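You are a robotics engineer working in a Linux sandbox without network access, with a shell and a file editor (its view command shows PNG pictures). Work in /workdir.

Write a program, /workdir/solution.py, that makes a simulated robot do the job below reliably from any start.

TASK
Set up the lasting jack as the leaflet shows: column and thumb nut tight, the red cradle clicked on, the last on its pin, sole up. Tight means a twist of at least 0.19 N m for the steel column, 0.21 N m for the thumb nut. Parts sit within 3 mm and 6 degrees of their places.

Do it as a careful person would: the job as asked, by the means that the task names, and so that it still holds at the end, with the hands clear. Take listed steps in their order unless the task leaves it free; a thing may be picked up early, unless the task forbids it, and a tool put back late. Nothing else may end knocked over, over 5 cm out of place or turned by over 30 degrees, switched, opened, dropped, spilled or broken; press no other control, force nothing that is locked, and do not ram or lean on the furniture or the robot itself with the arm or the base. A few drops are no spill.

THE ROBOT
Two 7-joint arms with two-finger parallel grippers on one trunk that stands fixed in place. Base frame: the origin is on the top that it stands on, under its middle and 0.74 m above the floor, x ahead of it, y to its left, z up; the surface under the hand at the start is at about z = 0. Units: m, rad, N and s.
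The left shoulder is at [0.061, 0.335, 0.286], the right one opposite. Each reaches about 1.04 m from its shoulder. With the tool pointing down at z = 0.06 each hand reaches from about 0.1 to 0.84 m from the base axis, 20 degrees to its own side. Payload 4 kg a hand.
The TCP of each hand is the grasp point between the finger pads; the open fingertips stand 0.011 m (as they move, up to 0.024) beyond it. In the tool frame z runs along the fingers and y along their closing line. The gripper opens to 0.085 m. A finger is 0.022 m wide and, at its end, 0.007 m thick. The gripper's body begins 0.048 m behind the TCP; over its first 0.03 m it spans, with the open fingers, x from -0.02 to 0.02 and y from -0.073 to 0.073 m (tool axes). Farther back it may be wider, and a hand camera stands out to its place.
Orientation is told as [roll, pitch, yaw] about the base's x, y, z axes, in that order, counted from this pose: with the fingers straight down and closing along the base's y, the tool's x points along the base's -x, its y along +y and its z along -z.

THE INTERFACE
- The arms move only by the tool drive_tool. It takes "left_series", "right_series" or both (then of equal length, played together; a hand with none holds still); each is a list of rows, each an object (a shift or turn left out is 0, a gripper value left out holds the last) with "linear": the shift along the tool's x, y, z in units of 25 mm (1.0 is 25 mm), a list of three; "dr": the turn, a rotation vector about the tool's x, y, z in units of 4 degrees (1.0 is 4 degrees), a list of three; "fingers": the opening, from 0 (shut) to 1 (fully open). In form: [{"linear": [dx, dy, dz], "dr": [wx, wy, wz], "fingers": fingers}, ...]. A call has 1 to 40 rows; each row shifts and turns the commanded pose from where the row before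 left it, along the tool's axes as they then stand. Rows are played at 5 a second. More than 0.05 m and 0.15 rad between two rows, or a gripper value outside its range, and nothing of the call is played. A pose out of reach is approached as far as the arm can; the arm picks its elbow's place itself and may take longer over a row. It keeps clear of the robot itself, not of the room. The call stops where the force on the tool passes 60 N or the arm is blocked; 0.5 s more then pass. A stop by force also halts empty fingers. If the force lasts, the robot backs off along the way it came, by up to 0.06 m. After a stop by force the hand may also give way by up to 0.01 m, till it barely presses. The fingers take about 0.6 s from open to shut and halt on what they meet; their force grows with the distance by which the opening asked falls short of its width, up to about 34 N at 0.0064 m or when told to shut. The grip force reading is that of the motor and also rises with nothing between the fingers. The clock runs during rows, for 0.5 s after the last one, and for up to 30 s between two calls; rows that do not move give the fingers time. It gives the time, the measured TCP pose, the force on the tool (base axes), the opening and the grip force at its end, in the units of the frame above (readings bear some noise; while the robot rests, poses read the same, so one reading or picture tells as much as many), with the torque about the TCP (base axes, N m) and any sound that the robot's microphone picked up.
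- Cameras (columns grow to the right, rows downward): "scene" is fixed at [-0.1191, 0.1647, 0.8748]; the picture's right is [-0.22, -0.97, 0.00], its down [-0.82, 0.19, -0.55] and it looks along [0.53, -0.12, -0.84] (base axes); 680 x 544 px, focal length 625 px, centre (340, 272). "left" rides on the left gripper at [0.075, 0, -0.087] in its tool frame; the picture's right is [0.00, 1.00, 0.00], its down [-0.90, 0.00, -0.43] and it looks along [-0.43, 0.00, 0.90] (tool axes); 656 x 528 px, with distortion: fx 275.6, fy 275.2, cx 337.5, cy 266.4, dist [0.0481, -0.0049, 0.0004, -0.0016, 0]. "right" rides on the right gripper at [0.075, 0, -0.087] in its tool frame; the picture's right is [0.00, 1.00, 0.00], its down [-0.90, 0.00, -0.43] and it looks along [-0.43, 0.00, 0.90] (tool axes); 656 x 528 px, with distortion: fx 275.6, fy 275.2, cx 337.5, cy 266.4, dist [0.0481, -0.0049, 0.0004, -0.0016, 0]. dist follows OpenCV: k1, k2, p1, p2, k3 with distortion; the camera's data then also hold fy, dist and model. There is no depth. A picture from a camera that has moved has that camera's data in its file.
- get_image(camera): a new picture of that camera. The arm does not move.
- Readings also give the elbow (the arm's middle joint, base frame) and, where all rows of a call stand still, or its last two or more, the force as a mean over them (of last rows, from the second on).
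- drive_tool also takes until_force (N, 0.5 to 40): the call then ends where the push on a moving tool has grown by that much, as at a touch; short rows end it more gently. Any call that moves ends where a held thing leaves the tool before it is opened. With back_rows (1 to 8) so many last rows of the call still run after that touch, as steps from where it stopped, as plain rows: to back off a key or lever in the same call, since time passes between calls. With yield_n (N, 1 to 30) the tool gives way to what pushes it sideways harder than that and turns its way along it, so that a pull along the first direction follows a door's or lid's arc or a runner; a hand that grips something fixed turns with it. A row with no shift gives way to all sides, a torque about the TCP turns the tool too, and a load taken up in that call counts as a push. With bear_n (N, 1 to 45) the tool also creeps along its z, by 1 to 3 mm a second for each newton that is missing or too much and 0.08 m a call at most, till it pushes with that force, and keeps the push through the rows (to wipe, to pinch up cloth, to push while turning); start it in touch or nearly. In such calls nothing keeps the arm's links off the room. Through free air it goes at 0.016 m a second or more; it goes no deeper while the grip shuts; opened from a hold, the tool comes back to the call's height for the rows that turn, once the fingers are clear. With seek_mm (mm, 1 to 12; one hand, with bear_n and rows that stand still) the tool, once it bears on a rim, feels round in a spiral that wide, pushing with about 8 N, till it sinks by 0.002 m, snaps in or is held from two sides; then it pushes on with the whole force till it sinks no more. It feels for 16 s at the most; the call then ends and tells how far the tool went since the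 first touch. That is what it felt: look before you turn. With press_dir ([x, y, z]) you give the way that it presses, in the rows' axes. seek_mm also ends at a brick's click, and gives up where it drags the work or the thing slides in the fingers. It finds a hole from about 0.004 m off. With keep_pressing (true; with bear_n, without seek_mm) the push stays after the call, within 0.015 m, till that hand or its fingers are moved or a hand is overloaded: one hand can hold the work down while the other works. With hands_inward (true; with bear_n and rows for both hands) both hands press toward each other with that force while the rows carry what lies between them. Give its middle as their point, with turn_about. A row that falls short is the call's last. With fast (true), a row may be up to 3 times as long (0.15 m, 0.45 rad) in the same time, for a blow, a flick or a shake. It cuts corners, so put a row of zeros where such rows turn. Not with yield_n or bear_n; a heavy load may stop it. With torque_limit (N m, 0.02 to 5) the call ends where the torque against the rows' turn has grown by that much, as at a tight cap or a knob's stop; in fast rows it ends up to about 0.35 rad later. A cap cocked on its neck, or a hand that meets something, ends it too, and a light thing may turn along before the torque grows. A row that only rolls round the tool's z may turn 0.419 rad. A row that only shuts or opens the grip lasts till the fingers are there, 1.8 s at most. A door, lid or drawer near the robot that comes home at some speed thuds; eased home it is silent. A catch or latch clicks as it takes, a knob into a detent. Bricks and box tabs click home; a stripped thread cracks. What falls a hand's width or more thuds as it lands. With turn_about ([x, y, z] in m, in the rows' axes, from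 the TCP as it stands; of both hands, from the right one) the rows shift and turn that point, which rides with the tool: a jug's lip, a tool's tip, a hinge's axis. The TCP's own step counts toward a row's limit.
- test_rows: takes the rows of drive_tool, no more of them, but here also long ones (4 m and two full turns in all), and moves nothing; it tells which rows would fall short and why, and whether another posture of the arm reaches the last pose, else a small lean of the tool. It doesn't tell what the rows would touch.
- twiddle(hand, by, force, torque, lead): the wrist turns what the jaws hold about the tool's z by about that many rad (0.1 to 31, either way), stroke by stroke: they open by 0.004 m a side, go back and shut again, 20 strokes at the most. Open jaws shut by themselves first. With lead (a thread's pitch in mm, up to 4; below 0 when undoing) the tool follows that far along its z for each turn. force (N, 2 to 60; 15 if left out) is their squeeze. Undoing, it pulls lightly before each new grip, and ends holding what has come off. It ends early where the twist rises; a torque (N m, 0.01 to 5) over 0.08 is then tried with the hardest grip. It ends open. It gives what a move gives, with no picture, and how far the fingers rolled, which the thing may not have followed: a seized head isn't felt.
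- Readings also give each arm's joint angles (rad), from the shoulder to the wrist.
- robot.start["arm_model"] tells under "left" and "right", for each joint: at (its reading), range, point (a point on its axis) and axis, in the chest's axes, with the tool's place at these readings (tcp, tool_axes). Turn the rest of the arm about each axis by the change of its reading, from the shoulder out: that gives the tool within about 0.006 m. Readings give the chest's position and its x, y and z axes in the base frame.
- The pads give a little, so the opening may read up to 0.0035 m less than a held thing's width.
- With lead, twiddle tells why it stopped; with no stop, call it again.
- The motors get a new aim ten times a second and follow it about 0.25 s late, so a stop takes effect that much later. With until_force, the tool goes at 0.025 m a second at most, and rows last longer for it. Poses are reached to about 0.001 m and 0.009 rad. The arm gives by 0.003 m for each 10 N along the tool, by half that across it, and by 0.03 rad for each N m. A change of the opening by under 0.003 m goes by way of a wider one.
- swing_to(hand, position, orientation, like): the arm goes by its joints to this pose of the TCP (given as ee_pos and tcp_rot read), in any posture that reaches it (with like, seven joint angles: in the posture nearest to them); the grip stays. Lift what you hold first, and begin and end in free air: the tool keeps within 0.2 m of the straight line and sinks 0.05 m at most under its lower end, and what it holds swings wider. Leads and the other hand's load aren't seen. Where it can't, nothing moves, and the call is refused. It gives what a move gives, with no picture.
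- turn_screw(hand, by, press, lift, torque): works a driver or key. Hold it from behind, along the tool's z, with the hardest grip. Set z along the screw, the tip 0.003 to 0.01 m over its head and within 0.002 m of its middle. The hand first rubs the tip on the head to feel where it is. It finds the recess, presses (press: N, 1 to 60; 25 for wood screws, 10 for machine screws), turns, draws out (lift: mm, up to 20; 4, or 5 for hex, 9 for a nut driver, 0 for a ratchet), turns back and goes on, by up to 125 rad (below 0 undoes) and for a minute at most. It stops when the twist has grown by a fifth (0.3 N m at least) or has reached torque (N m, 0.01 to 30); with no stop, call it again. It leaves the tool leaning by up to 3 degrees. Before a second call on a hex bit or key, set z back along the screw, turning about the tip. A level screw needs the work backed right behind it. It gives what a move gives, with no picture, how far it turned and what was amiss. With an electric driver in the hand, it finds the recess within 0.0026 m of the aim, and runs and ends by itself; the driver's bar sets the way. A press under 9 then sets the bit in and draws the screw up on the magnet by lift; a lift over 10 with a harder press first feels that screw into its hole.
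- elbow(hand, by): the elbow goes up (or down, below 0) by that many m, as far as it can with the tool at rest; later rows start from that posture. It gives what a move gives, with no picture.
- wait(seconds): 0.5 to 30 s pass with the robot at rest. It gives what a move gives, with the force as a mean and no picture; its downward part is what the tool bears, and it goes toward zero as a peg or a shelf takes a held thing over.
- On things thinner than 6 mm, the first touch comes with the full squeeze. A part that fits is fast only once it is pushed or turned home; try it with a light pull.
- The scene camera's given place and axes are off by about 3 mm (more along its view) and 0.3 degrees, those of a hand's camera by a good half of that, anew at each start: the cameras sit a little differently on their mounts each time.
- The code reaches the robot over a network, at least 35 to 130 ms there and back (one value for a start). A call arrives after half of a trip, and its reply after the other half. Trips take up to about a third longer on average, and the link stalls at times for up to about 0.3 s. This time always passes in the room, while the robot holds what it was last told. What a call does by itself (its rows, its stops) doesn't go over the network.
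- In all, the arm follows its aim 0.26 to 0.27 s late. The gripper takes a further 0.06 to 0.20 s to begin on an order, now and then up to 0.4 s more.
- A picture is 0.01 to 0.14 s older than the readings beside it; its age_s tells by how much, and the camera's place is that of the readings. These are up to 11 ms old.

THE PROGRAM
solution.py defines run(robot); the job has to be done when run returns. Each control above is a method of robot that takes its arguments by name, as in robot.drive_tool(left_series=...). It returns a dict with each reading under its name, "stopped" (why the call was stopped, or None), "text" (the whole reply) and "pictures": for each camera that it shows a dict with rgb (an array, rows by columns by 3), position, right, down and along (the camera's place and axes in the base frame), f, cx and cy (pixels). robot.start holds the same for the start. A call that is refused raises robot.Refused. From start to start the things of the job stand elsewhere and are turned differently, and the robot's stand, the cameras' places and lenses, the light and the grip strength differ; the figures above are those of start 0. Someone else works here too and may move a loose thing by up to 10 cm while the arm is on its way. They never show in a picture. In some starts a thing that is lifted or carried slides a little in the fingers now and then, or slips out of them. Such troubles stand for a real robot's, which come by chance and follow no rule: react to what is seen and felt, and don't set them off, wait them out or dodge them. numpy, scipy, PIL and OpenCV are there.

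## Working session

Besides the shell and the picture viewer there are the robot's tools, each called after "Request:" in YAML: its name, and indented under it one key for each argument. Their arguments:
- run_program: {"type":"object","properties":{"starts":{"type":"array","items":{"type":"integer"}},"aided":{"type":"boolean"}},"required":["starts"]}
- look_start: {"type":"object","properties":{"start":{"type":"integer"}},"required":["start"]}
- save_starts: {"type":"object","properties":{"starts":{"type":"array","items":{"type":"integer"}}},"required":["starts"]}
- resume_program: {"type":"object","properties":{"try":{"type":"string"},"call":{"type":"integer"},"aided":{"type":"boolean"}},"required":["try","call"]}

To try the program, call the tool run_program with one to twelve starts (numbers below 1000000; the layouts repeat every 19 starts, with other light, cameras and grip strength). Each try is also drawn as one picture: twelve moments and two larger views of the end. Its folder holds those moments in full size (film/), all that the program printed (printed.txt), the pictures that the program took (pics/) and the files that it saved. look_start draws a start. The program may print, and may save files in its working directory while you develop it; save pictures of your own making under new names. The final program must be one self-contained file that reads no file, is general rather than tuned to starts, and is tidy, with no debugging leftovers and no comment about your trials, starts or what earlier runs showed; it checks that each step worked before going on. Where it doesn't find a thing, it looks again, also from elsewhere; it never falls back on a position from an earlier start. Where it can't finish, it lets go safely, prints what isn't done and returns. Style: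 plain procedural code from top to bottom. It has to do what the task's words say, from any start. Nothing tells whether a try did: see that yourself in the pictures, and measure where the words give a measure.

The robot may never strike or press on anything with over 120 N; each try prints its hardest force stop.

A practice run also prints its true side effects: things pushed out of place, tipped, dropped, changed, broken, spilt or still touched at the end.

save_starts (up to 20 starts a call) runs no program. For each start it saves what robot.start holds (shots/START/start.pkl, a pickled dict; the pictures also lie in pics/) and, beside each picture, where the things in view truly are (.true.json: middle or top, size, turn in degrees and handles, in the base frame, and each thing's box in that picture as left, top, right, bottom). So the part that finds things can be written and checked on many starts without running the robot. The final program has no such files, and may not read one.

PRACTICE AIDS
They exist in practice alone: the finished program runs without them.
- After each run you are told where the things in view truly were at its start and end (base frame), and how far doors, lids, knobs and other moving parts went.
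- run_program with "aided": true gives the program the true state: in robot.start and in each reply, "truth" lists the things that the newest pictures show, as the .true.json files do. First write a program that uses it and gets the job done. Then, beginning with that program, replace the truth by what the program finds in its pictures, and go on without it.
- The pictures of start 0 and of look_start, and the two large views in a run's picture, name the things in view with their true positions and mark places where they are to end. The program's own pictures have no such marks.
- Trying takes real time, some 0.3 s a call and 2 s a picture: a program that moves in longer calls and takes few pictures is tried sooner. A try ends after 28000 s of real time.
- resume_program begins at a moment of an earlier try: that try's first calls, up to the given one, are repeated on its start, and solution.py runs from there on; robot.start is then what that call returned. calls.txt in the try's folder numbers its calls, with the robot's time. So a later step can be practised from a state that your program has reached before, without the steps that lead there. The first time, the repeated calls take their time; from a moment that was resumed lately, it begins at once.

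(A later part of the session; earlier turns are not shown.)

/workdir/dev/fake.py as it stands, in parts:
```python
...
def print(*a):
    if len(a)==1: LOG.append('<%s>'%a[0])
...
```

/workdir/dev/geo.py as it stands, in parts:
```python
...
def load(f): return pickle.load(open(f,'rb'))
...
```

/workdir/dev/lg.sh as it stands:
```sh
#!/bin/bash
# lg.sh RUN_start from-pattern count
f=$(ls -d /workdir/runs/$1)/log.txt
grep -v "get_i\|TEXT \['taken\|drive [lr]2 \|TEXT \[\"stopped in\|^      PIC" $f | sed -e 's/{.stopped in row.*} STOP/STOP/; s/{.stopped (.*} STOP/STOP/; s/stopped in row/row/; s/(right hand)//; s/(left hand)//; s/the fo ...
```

```bash
cd /workdir; dev/lg.sh 025_start26 "> insert.*\(48[0-9]\|49[0-9]\)\.. " 120 175 | grep -v "swing.*w8[45]\|< find" | head -90; python - <<'E'
import pickle,glob
for f in sorted(glob.glob('/workdir/runs/025_start26/v*.pkl'))[18:]:
    p=pickle.load(open(f,'rb')); t=p['truth']; t=t['things'] if isinstance(t,dict) else t
    print(f[-8:-4],p['call'],[x['centre'] for x in t if x['name']=='brass pin'],end='; ')
E
```

```text
> insert right [483.6 59.0 165.0] tilt 180.0 yaw -180.0 
> check_grasp right last {'doubt': False}
  fit last 0.81 moved [-0.4 0.3 0.7] 3.2  | err [0.2 0.8 2.4] true tilt 179 yaw -90.0
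   #378 804.6 drive l3 p[467.5 329.2 702.3] r[-0.1 59.4 179.8] F[-0.4,-0.4,-0.4] T[0.0,0.01,0.01] w84.5 g0   
< look_at_load 1 cpu 1.2
  fit last 0.80 moved [-0.9 -0.3 0.7] 2.6  | err [-1.2 -0.9 2.4] true tilt 179 yaw -90.0
< check_grasp part moved in tool axes [0.9 -0.3 -0.5] [-2.6 0.3 0.0] | err [-1.2 -0.9 2.4] true tilt 179 yaw -90.0 -> [482.7 59.8 229.4] tilt 177.5 yaw 179.9 cpu 2.6
   #388 826.1 drive r5 p[526.7 59.8 195.5] r[-1.9 -1.4 0.6] F[0.3,0.9,-3.1] T[-0.03,-0.08,0.01] w51.5 g31 {'until_force': 6}  
   #389 827.5 drive r4 p[529.0 60.0 194.6] r[-1.9 -1.4 0.6] F[-0.2,-0.9,-1.9] T[0.0,-0.06,0.03] w51.5 g32 {'until_force': 6}  
   #390 828.9 drive r4 p[527.7 60.3 195.4] r[-1.5 -1.3 0.5] F[-0.1,0.1,-2.2] T[0.0,-0.11,0.02] w51.5 g32 {'until_force': 6}  
   #391 830.3 drive r4 p[528.3 59.4 195.9] r[-1.5 -1.5 1.1] F[0.2,0.8,-1.8] T[-0.01,-0.04,-0.02] w51.5 g32 {'until_force': 6}  
   #392 831.7 drive r4 p[528.1 60.7 195.5] r[-2.2 -1.4 0.6] F[-0.8,-0.2,-2.0] T[0.04,-0.04,0.01] w51.5 g32 {'until_force': 6}  
   #393 834.4 drive r14 p[528.2 58.1 171.8] r[-1.9 -0.8 0.6] F[-1.8,-0.9,-2.0] T[-0.12,0.05,-0.02] w51.5 g32 {'until_force': 4} STOP row 10 : FORCE
   #394 851.6 drive r10 p[528.1 58.8 169.1] r[-2.2 -0.9 -0.1] F[-5.5,-4.6,7.2] T[-0.43,0.32,0.04] w51.5 g32 {'bear_n': 10,'seek_mm': 2,'press_dir': [0.013999542671148512,0.032
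      TEXT ['the right tool went since the first touch: [0.0004,0.0004,0.0]']
> check_grasp right last 
  fit last 0.78 moved [0.3 0.2 0.1] 0.4  | err [-0.4 -0.8 1.3] true tilt 178 yaw -91.0
< look_at_load 1 cpu 1.7
  fit last 0.80 moved [-0.4 0.1 0.5] 1.1  | err [-1.1 -1.1 1.7] true tilt 178 yaw -91.0
< check_grasp part moved in tool axes [0.6 0.0 -0.5] [-1.2 -0.3 0.2] | err [-1.1 -1.1 1.7] true tilt 178 yaw -91.0 -> [483.3 59.0 167.7] tilt 178.3 yaw 179.4 cpu 3.0
   #405 876.8 drive r6 p[529.6 60.2 210.0] r[-1.4 -1.2 0.7] F[-0.1,-0.1,-1.4] T[-0.03,-0.07,0.01] w51.5 g32 {'until_force': 14}  
> check_grasp right last {'doubt': True}
  fit last 0.78 moved [1.1 0.1 -0.3] 1.4  | err [0.4 -0.6 2.0] true tilt 177 yaw -90.0
< look_at_load 1 cpu 1.6
  fit last 0.80 moved [-0.1 -0.1 0.2] 0.5  | err [-0.7 -1.2 2.5] true tilt 177 yaw -90.0
< check_grasp part moved in tool axes [0.1 -0.1 -0.3] [-0.5 -0.0 -0.1] | err [-0.7 -1.2 2.5] true tilt 177 yaw -90.0 -> [484.7 59.8 208.6] tilt 178.5 yaw -179.9 cpu 2.8
   #417 904.5 drive r4 p[528.5 59.6 194.7] r[-0.1 -1.7 0.7] F[0.0,0.4,-2.6] T[-0.01,-0.02,0.02] w51.5 g32 {'until_force': 6}  
   #418 906.0 drive r14 p[527.7 58.7 189.1] r[-0.1 -1.8 0.7] F[0.0,-0.5,-1.3] T[0.02,-0.07,0.0] w51.5 g32 {'until_force': 4} STOP row 5 : FORCE
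   #419 923.2 drive r10 p[527.8 57.3 188.3] r[0.6 -2.2 1.2] F[-0.4,2.5,6.2] T[0.22,-0.03,0.01] w51.5 g32 {'bear_n': 10,'seek_mm': 3,'press_dir': [0.03199453894628011,0.0019989
      TEXT ['the right tool went since the first touch: [0.0003,-0.0021,-0.0006]']
> check_grasp right last 
  fit last 0.79 moved [2.0 0.5 -2.2] 3.6  | err [-0.4 -0.7 1.5] true tilt 174 yaw -90.0
< look_at_load 1 cpu 0.5
  fit last 0.78 moved [2.1 0.9 -2.4] 4.5  | err [-0.2 -0.0 1.3] true tilt 174 yaw -90.0
< check_grasp part moved in tool axes [-1.7 1.7 2.8] [3.0 3.4 -0.7] | err [-0.2 -0.0 1.3] true tilt 174 yaw -90.0 -> [483.6 56.2 183.1] tilt 174.9 yaw -180.0 cpu 0.9
   #428 947.8 drive r5 p[528.6 53.7 213.0] r[0.1 -1.9 0.7] F[0.4,0.8,-1.6] T[0.01,-0.05,-0.03] w51.5 g31 {'until_force': 14}  
> check_grasp right last {'doubt': True}
  fit last 0.81 moved [0.6 -0.8 0.4] 3.2  | err [-0.3 0.6 1.4] true tilt 174 yaw -91.0
< look_at_load 1 cpu 0.5
  fit last 0.69 moved [0.5 -0.9 -0.6] 1.7  | err [-0.3 0.2 1.2] true tilt 174 yaw -91.0
< check_grasp part moved in tool axes [-0.5 -0.9 0.6] [1.3 0.6 -0.9] | err [-0.3 0.2 1.2] true tilt 174 yaw -91.0 -> [484.4 52.8 207.0] tilt 173.9 yaw 178.5 cpu 1.1
   #437 971.2 drive r4 p[528.0 56.4 212.0] r[-1.1 -1.2 0.9] F[-0.1,-0.1,-1.0] T[-0.01,-0.07,-0.02] w51.5 g31 {'until_force': 6} STOP row 1 : FORCE
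   #438 988.2 drive r10 p[523.5 57.7 211.2] r[-0.5 -1.7 0.9] F[-0.2,-0.2,6.2] T[0.05,-0.2,-0.03] w51.5 g31 {'bear_n': 10,'seek_mm': 5,'press_dir': [0.02099845653403382,0.01899
      TEXT ['the right tool went since the first touch: [-0.0049,0.0026,-0.0005]']
> check_grasp right last 
  fit last 0.78 moved [0.8 0.4 0.1] 2.9  | err [0.5 0.4 2.3] true tilt 172 yaw -91.0
< look_at_load 1 cpu 0.5
  fit last 0.64 moved [1.1 0.4 -1.6] 3.3  | err [0.1 0.2 1.3] true tilt 171 yaw -91.0
< check_grasp part moved in tool axes [-1.2 0.4 1.1] [0.4 3.3 -0.7] | err [0.1 0.2 1.3] true tilt 171 yaw -91.0 -> [478.9 56.9 203.0] tilt 171.6 yaw 178.1 cpu 1.1
   #447 1011.9 drive r4 p[523.3 56.5 216.1] r[-0.7 -1.3 0.9] F[-0.1,0.5,-2.4] T[0.0,-0.09,0.03] w51.5 g31 {'until_force': 14}  
> check_grasp right last {'doubt': True}
  fit last 0.79 moved [0.1 0.0 0.3] 2.4  | err [-0.0 0.2 1.5] true tilt 171 yaw -91.0
< look_at_load 1 cpu 0.5
  fit last 0.74 moved [-0.6 0.8 1.2] 3.2  | err [-0.3 0.8 3.1] true tilt 171 yaw -91.0
< check_grasp part moved in tool axes [0.6 0.8 -1.2] [1.9 2.0 1.7] | err [-0.3 0.8 3.1] true tilt 171 yaw -91.0 -> [477.7 55.4 209.5] tilt 169.2 yaw 179.6 cpu 1.2
   #456 1035.3 drive r5 p[525.8 58.3 211.1] r[-2.2 0.6 0.9] F[0.3,-0.6,-2.4] T[0.02,-0.09,0.07] w51.5 g31 {'until_force': 6} STOP row 2 : FORCE
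   #457 1047.6 drive r10 p[525.2 62.6 200.9] r[-2.1 0.8 1.0] F[0.2,-0.2,-1.9] T[0.02,-0.02,-0.02] w51.5 g31 {'bear_n': 10,'seek_mm': 7,'press_dir': [-0.010999778168008753,0.03
      TEXT ['the right tool went since the first touch: [-0.0008,0.0036,-0.0102]','row 10 : it sank and bears again,or is held from two sides; the commanded pose is now the me
> check_grasp right last 
  fit last 0.76 moved [3.3 -0.9 -3.5] 5.4  | err [1.2 0.1 1.7] true tilt 166 yaw -91.0
< look_at_load 1 cpu 0.5
  fit last 0.73 moved [3.4 -0.9 -4.1] 6.0  | err [1.4 0.3 1.0] true tilt 166 yaw -91.0
< check_grasp part moved in tool axes [-3.5 -0.5 4.2] [-2.4 5.1 -2.0] | err [1.4 0.3 1.0] true tilt 166 yaw -91.0 -> [481.2 62.1 190.2] tilt 167.1 yaw 178.4 cpu 1.1
   #466 1071.9 drive r5 p[524.8 63.2 221.2] r[-1.9 0.2 1.0] F[0.2,-0.4,-2.5] T[-0.02,-0.07,-0.03] w51.5 g31 {'until_force': 14}  
!! insert TROUBLE the last did not go onto its place
!! fit TROUBLE the last did not go onto its place
> free_hands  
> put_down right 
   #467 1073.6 swing r p[525.1 63.4 261.0] r[-1.9 0.2 1.0] F[-0.7,-0.8,-2.5] T[-0.03,-0.1,-0.05] w51.5 g32   
   #468 1076.9 swing r p[383.0 18.0 276.8] r[-7.6 -4.1 -41.9] F[-0.6,-0.1,-3.1] T[-0.06,-0.08,0.03] w51.5 g32   
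   #469 1080.2 swing r p[251.3 -82.3 271.6] r[-5.1 -13.8 -87.8] F[-0.5,0.2,-2.0] T[-0.04,0.02,0.01] w51.5 g32   
   #470 1082.5 swing r p[251.3 -82.8 111.4] r[-5.1 -13.6 -87.9] F[-0.5,0.5,-2.7] T[-0.05,-0.05,0.01] w51.5 g31   
> check_grasp right last 
  fit last 0.82 moved [-0.1 -0.4 0.2] 1.9  | err [0.2 -1.1 1.6] true tilt 153 yaw -180.0
< look_at_load 0 cpu 0.5
  fit last 0.82 moved [-0.1 -0.4 0.2] 1.9  | err [0.2 -1.1 1.6] true tilt 153 yaw -180.0
< check_grasp part moved in tool axes [0.0 0.0 0.0] [0.0 0.0 0.0] | err [0.1 -0.9 1.3] true tilt 153 yaw -180.0 -> [249.3 -42.2 90.9] tilt 153.5 yaw 90.1 cpu 0.7
   #473 1086.5 drive r5 p[251.4 -82.5 83.0] r[-5.1 -13.6 -87.9] F[-0.3,0.0,-2.9] T[-0.08,-0.03,0.0] w51.5 g31 {'until_force': 6}  
   #474 1088.5 drive r12 p[250.6 -82.3 73.6] r[-5.1 -13.6 -87.9] F[0.1,0.1,-2.3] T[-0.07,-0.03,0.01] w51.5 g32 {'until_force': 4} STOP row 7 : FORCE
   #475 1090.1 drive r3 p[251.4 -81.7 73.5] r[-5.1 -13.6 -87.9] F[0.3,0.1,0.5] T[0.01,0.02,-0.02] w68.4 g0   
   #476 1092.3 drive r8 p[258.1 -60.5 161.5] r[-5.1 -13.6 -87.9] F[-0.4,0.5,-0.2] T[-0.01,0.0,-0.01] w68.4 g0   
v018 120 [[0.728, -0.17, 0.026]]; v019 133 [[0.525, 0.06, 0.157]]; v020 141 [[0.525, 0.06, 0.097]]; v021 145 [[0.525, 0.06, 0.097]]; v022 154 [[0.525, 0.06, 0.097]]; v023 158 [[0.525, 0.06, 0.097]]; v024 170 [[0.525, 0.06, 0.097]]; v025 176 [[0.525, 0.06, 0.097]]; v026 188 [[0.525, 0.06, 0.097]]; v027 195 [[0.525, 0.06, 0.097]]; v028 201 [[0.525, 0.06, 0.097]]; v029 212 [[0.525, 0.06, 0.097]]; v030 307 [[0.525, 0.06, 0.097]]; v031 310 [[0.525, 0.06, 0.097]]; v032 320 [[0.525, 0.06, 0.097]]; v033 331 [[0.525, 0.06, 0.097]]; v034 337 [[0.525, 0.06, 0.097]]; v035 351 [[0.525, 0.06, 0.097]]; v036 353 [[0.525, 0.06, 0.097]]; v037 364 [[0.525, 0.06, 0.097]]; v038 366 [[0.525, 0.06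, 0.097]]; v039 377 [[0.525, 0.06, 0.097]]; v040 384 [[0.525, 0.06, 0.097]]; v041 396 [[0.525, 0.06, 0.097]]; v042 401 [[0.525, 0.06, 0.097]]; v043 407 [[0.526, 0.063, 0.117]]; v044 412 [[0.526, 0.063, 0.117]]; v045 421 [[0.53, 0.062, 0.117]]; v046 425 [[0.531, 0.062, 0.117]]; v047 430 [[0.533, 0.064, 0.117]]; v048 434 [[0.533, 0.064, 0.117]]; v049 440 [[0.532, 0.065, 0.117]]; v050 444 [[0.532, 0.065, 0.117]]; v051 449 [[0.533, 0.064, 0.117]]; v052 453 [[0.533, 0.064, 0.117]]; v053 459 [[0.536, 0.065, 0.117]]; v054 463 [[0.536, 0.065, 0.117]]; v055 472 [[0.538, 0.066, 0.117]]; v056 480 [[0.538, 0.066, 0.117]]; v057 494 [[0.538, 0.066, 0.117]]; v058 499 [[0.538, 0.066, 0.117]]; v059 511 [[0.7, 0.025, 0.014]]; 
```

```bash
cd /workdir; dev/lg.sh 025_start19 "=== nut" 3000 175 | grep -v "swing.*w8[45]\|free_hands\|drive [lr][3-8] .*g0 \|fit TROUBLE\|=== nut" | awk '/> screw_down/{s=1} /< screw_down/{s=0} !s' | head -100
```

```text
< plan_for nut nut [] right w32 tilt 0 q [ 1.381  0.322  0.     2.209 -0.     0.61  -2.166] cpu 1.3
> pick_up right nut [117.9 -22.0 0.0] tilt 0.0 yaw -0.0 
  fit nut 0.63 moved [-0.2 -0.3 0.0] 0.0  | err [-0.3 -0.4 0.0] true tilt 0 yaw 37.0
   #213 464.2 drive r3 p[117.9 -22.7 27.4] r[-0.2 0.1 134.9] F[-0.3,-0.1,0.0] T[-0.02,0.01,0.01] w31.7 g45   
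< close_on nut w 31.7 [117.7 -22.4 0.0] tilt 0.0 yaw -0.0 | err [-0.3 -0.4 0.0] true tilt 0 yaw 37.0 cpu 0.0
   #214 469.5 drive r8 p[118.2 -23.0 128.3] r[-0.3 0.1 134.9] F[0.7,-0.5,-1.1] T[-0.03,0.01,-0.03] w31.7 g45 {'until_force': 14}  
< pick_up nut missing [] cpu 0.4
   #215 475.4 swing r p[332.2 59.2 115.7] r[0.1 -0.1 -144.5] F[-0.2,0.4,0.4] T[0.03,0.02,0.02] w0.1 g26  {'heard': 'thud','stopped ': 'the held thing left the tool; the comman
      TEXT ['heard: thud','stopped : the held thing left the tool; the commanded pose is now the measured one']
!! travel TROUBLE the nut slipped out of the fingers
> search nut 
< find nut [237.1 47.3 7.2] tilt 46.7 yaw 123.4 0.72 | err [3.2 2.5 4.4] true tilt 180 yaw 125.0 cpu 0.9
< on_its_way nut 0.00 off seat [0.0 0.0 0.0] | err [124.9 20.8 35.0] true tilt 180 yaw 125.0 cpu 0.1
< find nut [236.6 39.1 0.0] tilt 0.0 yaw -0.0 0.68 | err [-0.4 0.1 0.0] true tilt 180 yaw 125.0 cpu 2.1
< on_its_way nut 0.00 off seat [0.0 0.0 0.0] | err [124.9 20.8 35.0] true tilt 180 yaw 125.0 cpu 0.1
  fit nut 0.68 moved [0.0 0.0 0.0] 0.0  | err [-0.4 0.1 0.0] true tilt 180 yaw 125.0
  fit nut 0.74 moved [0.6 0.9 -4.1] 8.5  | err [0.4 1.2 -4.1] true tilt 180 yaw 125.0
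< search nut[238.1 41.3 -4.0] tilt 8.5 yaw -0.3 | err [0.4 1.2 -4.1] true tilt 180 yaw 125.0 cpu 4.0
!! plan_for TROUBLE no hand can take the nut as it lies
!! plan_for TROUBLE no hand can take the nut as it lies
!! plan_for TROUBLE no hand can take the nut as it lies
!! plan_for TROUBLE no hand can take the nut as it lies
!! plan_for TROUBLE no hand can take the nut as it lies
!! plan_for TROUBLE no hand can take the nut as it lies
!! plan_for TROUBLE no hand can take the nut as it lies
!! plan_for TROUBLE no hand can take the nut as it lies
!! plan_for TROUBLE no hand can take the nut as it lies
!! plan_for TROUBLE no hand can take the nut as it lies
< plan_for nut nut [] right w32 tilt 8 q [ 1.139  0.39  -0.002  2.108  0.04   0.497 -0.389] cpu 8.2
> pick_up right nut [238.1 41.3 -4.0] tilt 8.5 yaw -0.3 
  fit nut 0.78 moved [-0.1 -0.5 -0.0] 0.3  | err [0.3 0.7 -4.1] true tilt 180 yaw 125.0
   #256 843.9 drive r3 p[235.2 36.7 28.4] r[-1.2 8.4 -134.9] F[0.0,-1.0,1.4] T[-0.01,0.03,0.02] w31.2 g44   
< close_on nut w 31.2 [238.1 40.8 -4.0] tilt 8.5 yaw -0.3 | err [0.3 0.7 -4.1] true tilt 180 yaw 124.0 cpu 0.0
   #257 846.7 drive r5 p[235.4 35.3 68.1] r[-1.2 8.4 -134.9] F[-0.3,0.7,-1.2] T[0.0,0.02,0.04] w31.2 g44 {'until_force': 14}  
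< pick_up nut missing [] cpu 0.3
   #258 848.4 swing r p[235.4 34.9 129.2] r[-1.2 8.5 -134.9] F[-0.5,0.3,-0.8] T[-0.03,0.0,-0.02] w31.2 g45   
   #259 850.8 swing r p[361.5 59.8 117.8] r[0.1 0.0 -135.3] F[0.4,0.7,-0.4] T[0.0,0.0,0.03] w31.2 g45   
> insert right [361.9 59.8 35.0] tilt 0.0 yaw -0.0 
> check_grasp right nut {'doubt': False}
  fit nut 0.53 moved [0.0 -0.1 -0.9] 2.3  | err [-0.3 -0.4 -5.6] true tilt 172 yaw 124.0
< check_grasp part moved in tool axes [0.0 0.0 0.0] [0.0 0.0 0.0] | err [-0.3 -0.3 -4.8] true tilt 172 yaw 124.0 -> [361.7 59.7 85.2] tilt 0.1 yaw 0.2 cpu 0.2
   #262 854.7 drive r5 p[362.5 59.7 81.8] r[-0.4 0.1 -135.3] F[0.0,0.4,-1.0] T[0.01,-0.05,-0.02] w31.2 g44 {'until_force': 6}  
   #263 856.1 drive r4 p[361.4 59.7 81.9] r[0.1 0.0 -134.8] F[-0.8,-0.5,-0.5] T[0.02,0.02,0.01] w31.2 g45 {'until_force': 6}  
   #264 857.5 drive r4 p[362.5 60.4 82.4] r[0.1 0.0 -134.8] F[0.7,0.3,-1.0] T[-0.02,-0.01,0.02] w31.2 g45 {'until_force': 6}  
   #265 858.8 drive r4 p[360.8 59.4 80.9] r[0.2 0.5 -135.3] F[-0.4,-0.7,-0.6] T[0.04,0.03,0.0] w31.2 g45 {'until_force': 6}  
   #266 860.2 drive r4 p[361.8 59.6 82.5] r[0.1 0.0 -135.3] F[-0.3,-0.3,-1.7] T[0.0,0.01,0.0] w31.2 g44 {'until_force': 6}  
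   #267 862.2 drive r7 p[362.5 59.9 71.8] r[-0.4 0.3 -134.8] F[1.0,2.5,-1.1] T[0.08,-0.04,-0.02] w31.2 g44 {'until_force': 4}  
< insert off seat [0.7 4.0 7.8] cpu 0.3
< screw_down False off seat [0.8 -2.1 5.0] cpu 0.6
< on_its_way nut 0.50 off seat [0.2 -3.9 0.0] | err [0.1 -0.0 -3.9] true tilt 180 yaw 119.0 cpu 0.1
> take_in_place nut 
   #424 1206.5 drive l3 p[361.7 59.5 63.1] r[0.3 0.2 -135.1] F[-0.2,0.2,-0.2] T[0.02,-0.02,-0.04] w31.0 g45   
< close_on nut w 31.0 [361.9 59.8 35.0] tilt 0.0 yaw -135.0 | err [-0.1 -0.2 0.0] true tilt 180 yaw 119.0 cpu 0.0
< take_in_place  cpu 0.4
< screw_down False off seat [0.7 -1.4 5.4] cpu 0.7
< on_its_way nut 0.56 off seat [0.4 -0.5 0.1] | err [-0.3 0.5 -0.5] true tilt 180 yaw -151.0 cpu 0.1
> take_in_place nut 
   #555 1484.4 drive l3 p[361.7 59.8 63.7] r[-0.2 0.0 -134.8] F[0.5,-0.2,1.2] T[0.01,0.0,-0.03] w30.8 g44   
< close_on nut w 30.8 [361.9 59.8 35.0] tilt 0.0 yaw -135.0 | err [0.9 -0.2 0.0] true tilt 180 yaw -151.0 cpu 0.0
< take_in_place  cpu 0.3
< screw_down False off seat [0.4 -1.0 4.2] cpu 0.7
< on_its_way nut 0.55 off seat [0.2 2.7 0.2] | err [1.1 -0.0 2.7] true tilt 180 yaw -61.0 cpu 0.1
< on_its_way nut 0.54 off seat [0.5 -4.4 0.2] | err [0.8 0.3 -4.4] true tilt 180 yaw -61.0 cpu 0.1
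< on_its_way nut 0.56 off seat [0.8 -2.2 0.5] | err [0.3 0.4 -2.2] true tilt 180 yaw -61.0 cpu 0.2
> take_in_place nut 
   #693 1776.0 drive l3 p[361.8 59.7 63.5] r[0.1 0.3 -135.2] F[0.0,0.5,-0.6] T[0.03,0.01,0.0] w30.7 g45   
< close_on nut w 30.7 [361.9 59.8 35.0] tilt 0.0 yaw -135.0 | err [-0.1 -0.2 0.0] true tilt 180 yaw -61.0 cpu 0.0
< take_in_place  cpu 0.4
< screw_down False off seat [0.7 -1.2 2.8] cpu 0.6
< on_its_way nut 0.57 off seat [0.4 -0.5 0.1] | err [-0.3 0.5 -0.5] true tilt 180 yaw 29.0 cpu 0.1
END 2042.2 cpu 1617.303217661
```

```bash
cd /workdir; wc -l src/*; ls runs | tail -20; cat dev/mk.sh; cat dev/lg.sh; cat dev/ed.py
```

```text
  239 src/a_base.py
  386 src/b_arm.py
  425 src/c_see.py
  207 src/d_look.py
  327 src/e_plan.py
  400 src/f_job.py
 1984 total
023_start14
023_start15
023_start16
023_start17
023_start18
023_start7
023_start8
024_start7
025_start16
025_start19
025_start20
025_start21
025_start22
025_start24
025_start25
025_start26
025_start31
025_start33
025_start35
025_start37
#!/bin/bash
# mk.sh [dev]
cd /workdir; cat src/a_base.py src/b_arm.py src/c_see.py src/d_look.py src/e_plan.py src/f_job.py > solution.py
[ "$1" = dev ] && cat dev/tail.py >> solution.py
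[ -n "$2" ] && cat $2 >> solution.py
python -m py_compile solution.py && wc -l solution.py; rm -rf __pycache__
#!/bin/bash
# lg.sh RUN_start from-pattern count
f=$(ls -d /workdir/runs/$1)/log.txt
grep -v "get_i\|TEXT \['taken\|drive [lr]2 \|TEXT \[\"stopped in\|^      PIC" $f | sed -e 's/{.stopped in row.*} STOP/STOP/; s/{.stopped (.*} STOP/STOP/; s/stopped in row/row/; s/(right hand)//; s/(left hand)//; s/the force on the tool changed by as much.*/FORCE/; s/, /,/g' | grep -m1 -A${3:-40} -- "$2" | cut -c1-${4:-190}
def sub(f,a,b):
    f='/workdir/src/'+f+'.py'; s=open(f).read(); assert s.count(a)==1,(f,s.count(a),a); open(f,'w').write(s.replace(a,b,1))
def setdef(f,name,text):
    import re
    f='/workdir/src/'+f+'.py'; s=open(f).read(); i=s.index('\ndef %s('%name)+1
    m=re.search(r'\n\n\n(?=\S)',s[i:]); j=i+m.start()+1 if m else len(s)
    if not text.strip(): j+=2
    open(f,'w').write(s[:i]+text.lstrip('\n')+s[j:])
```

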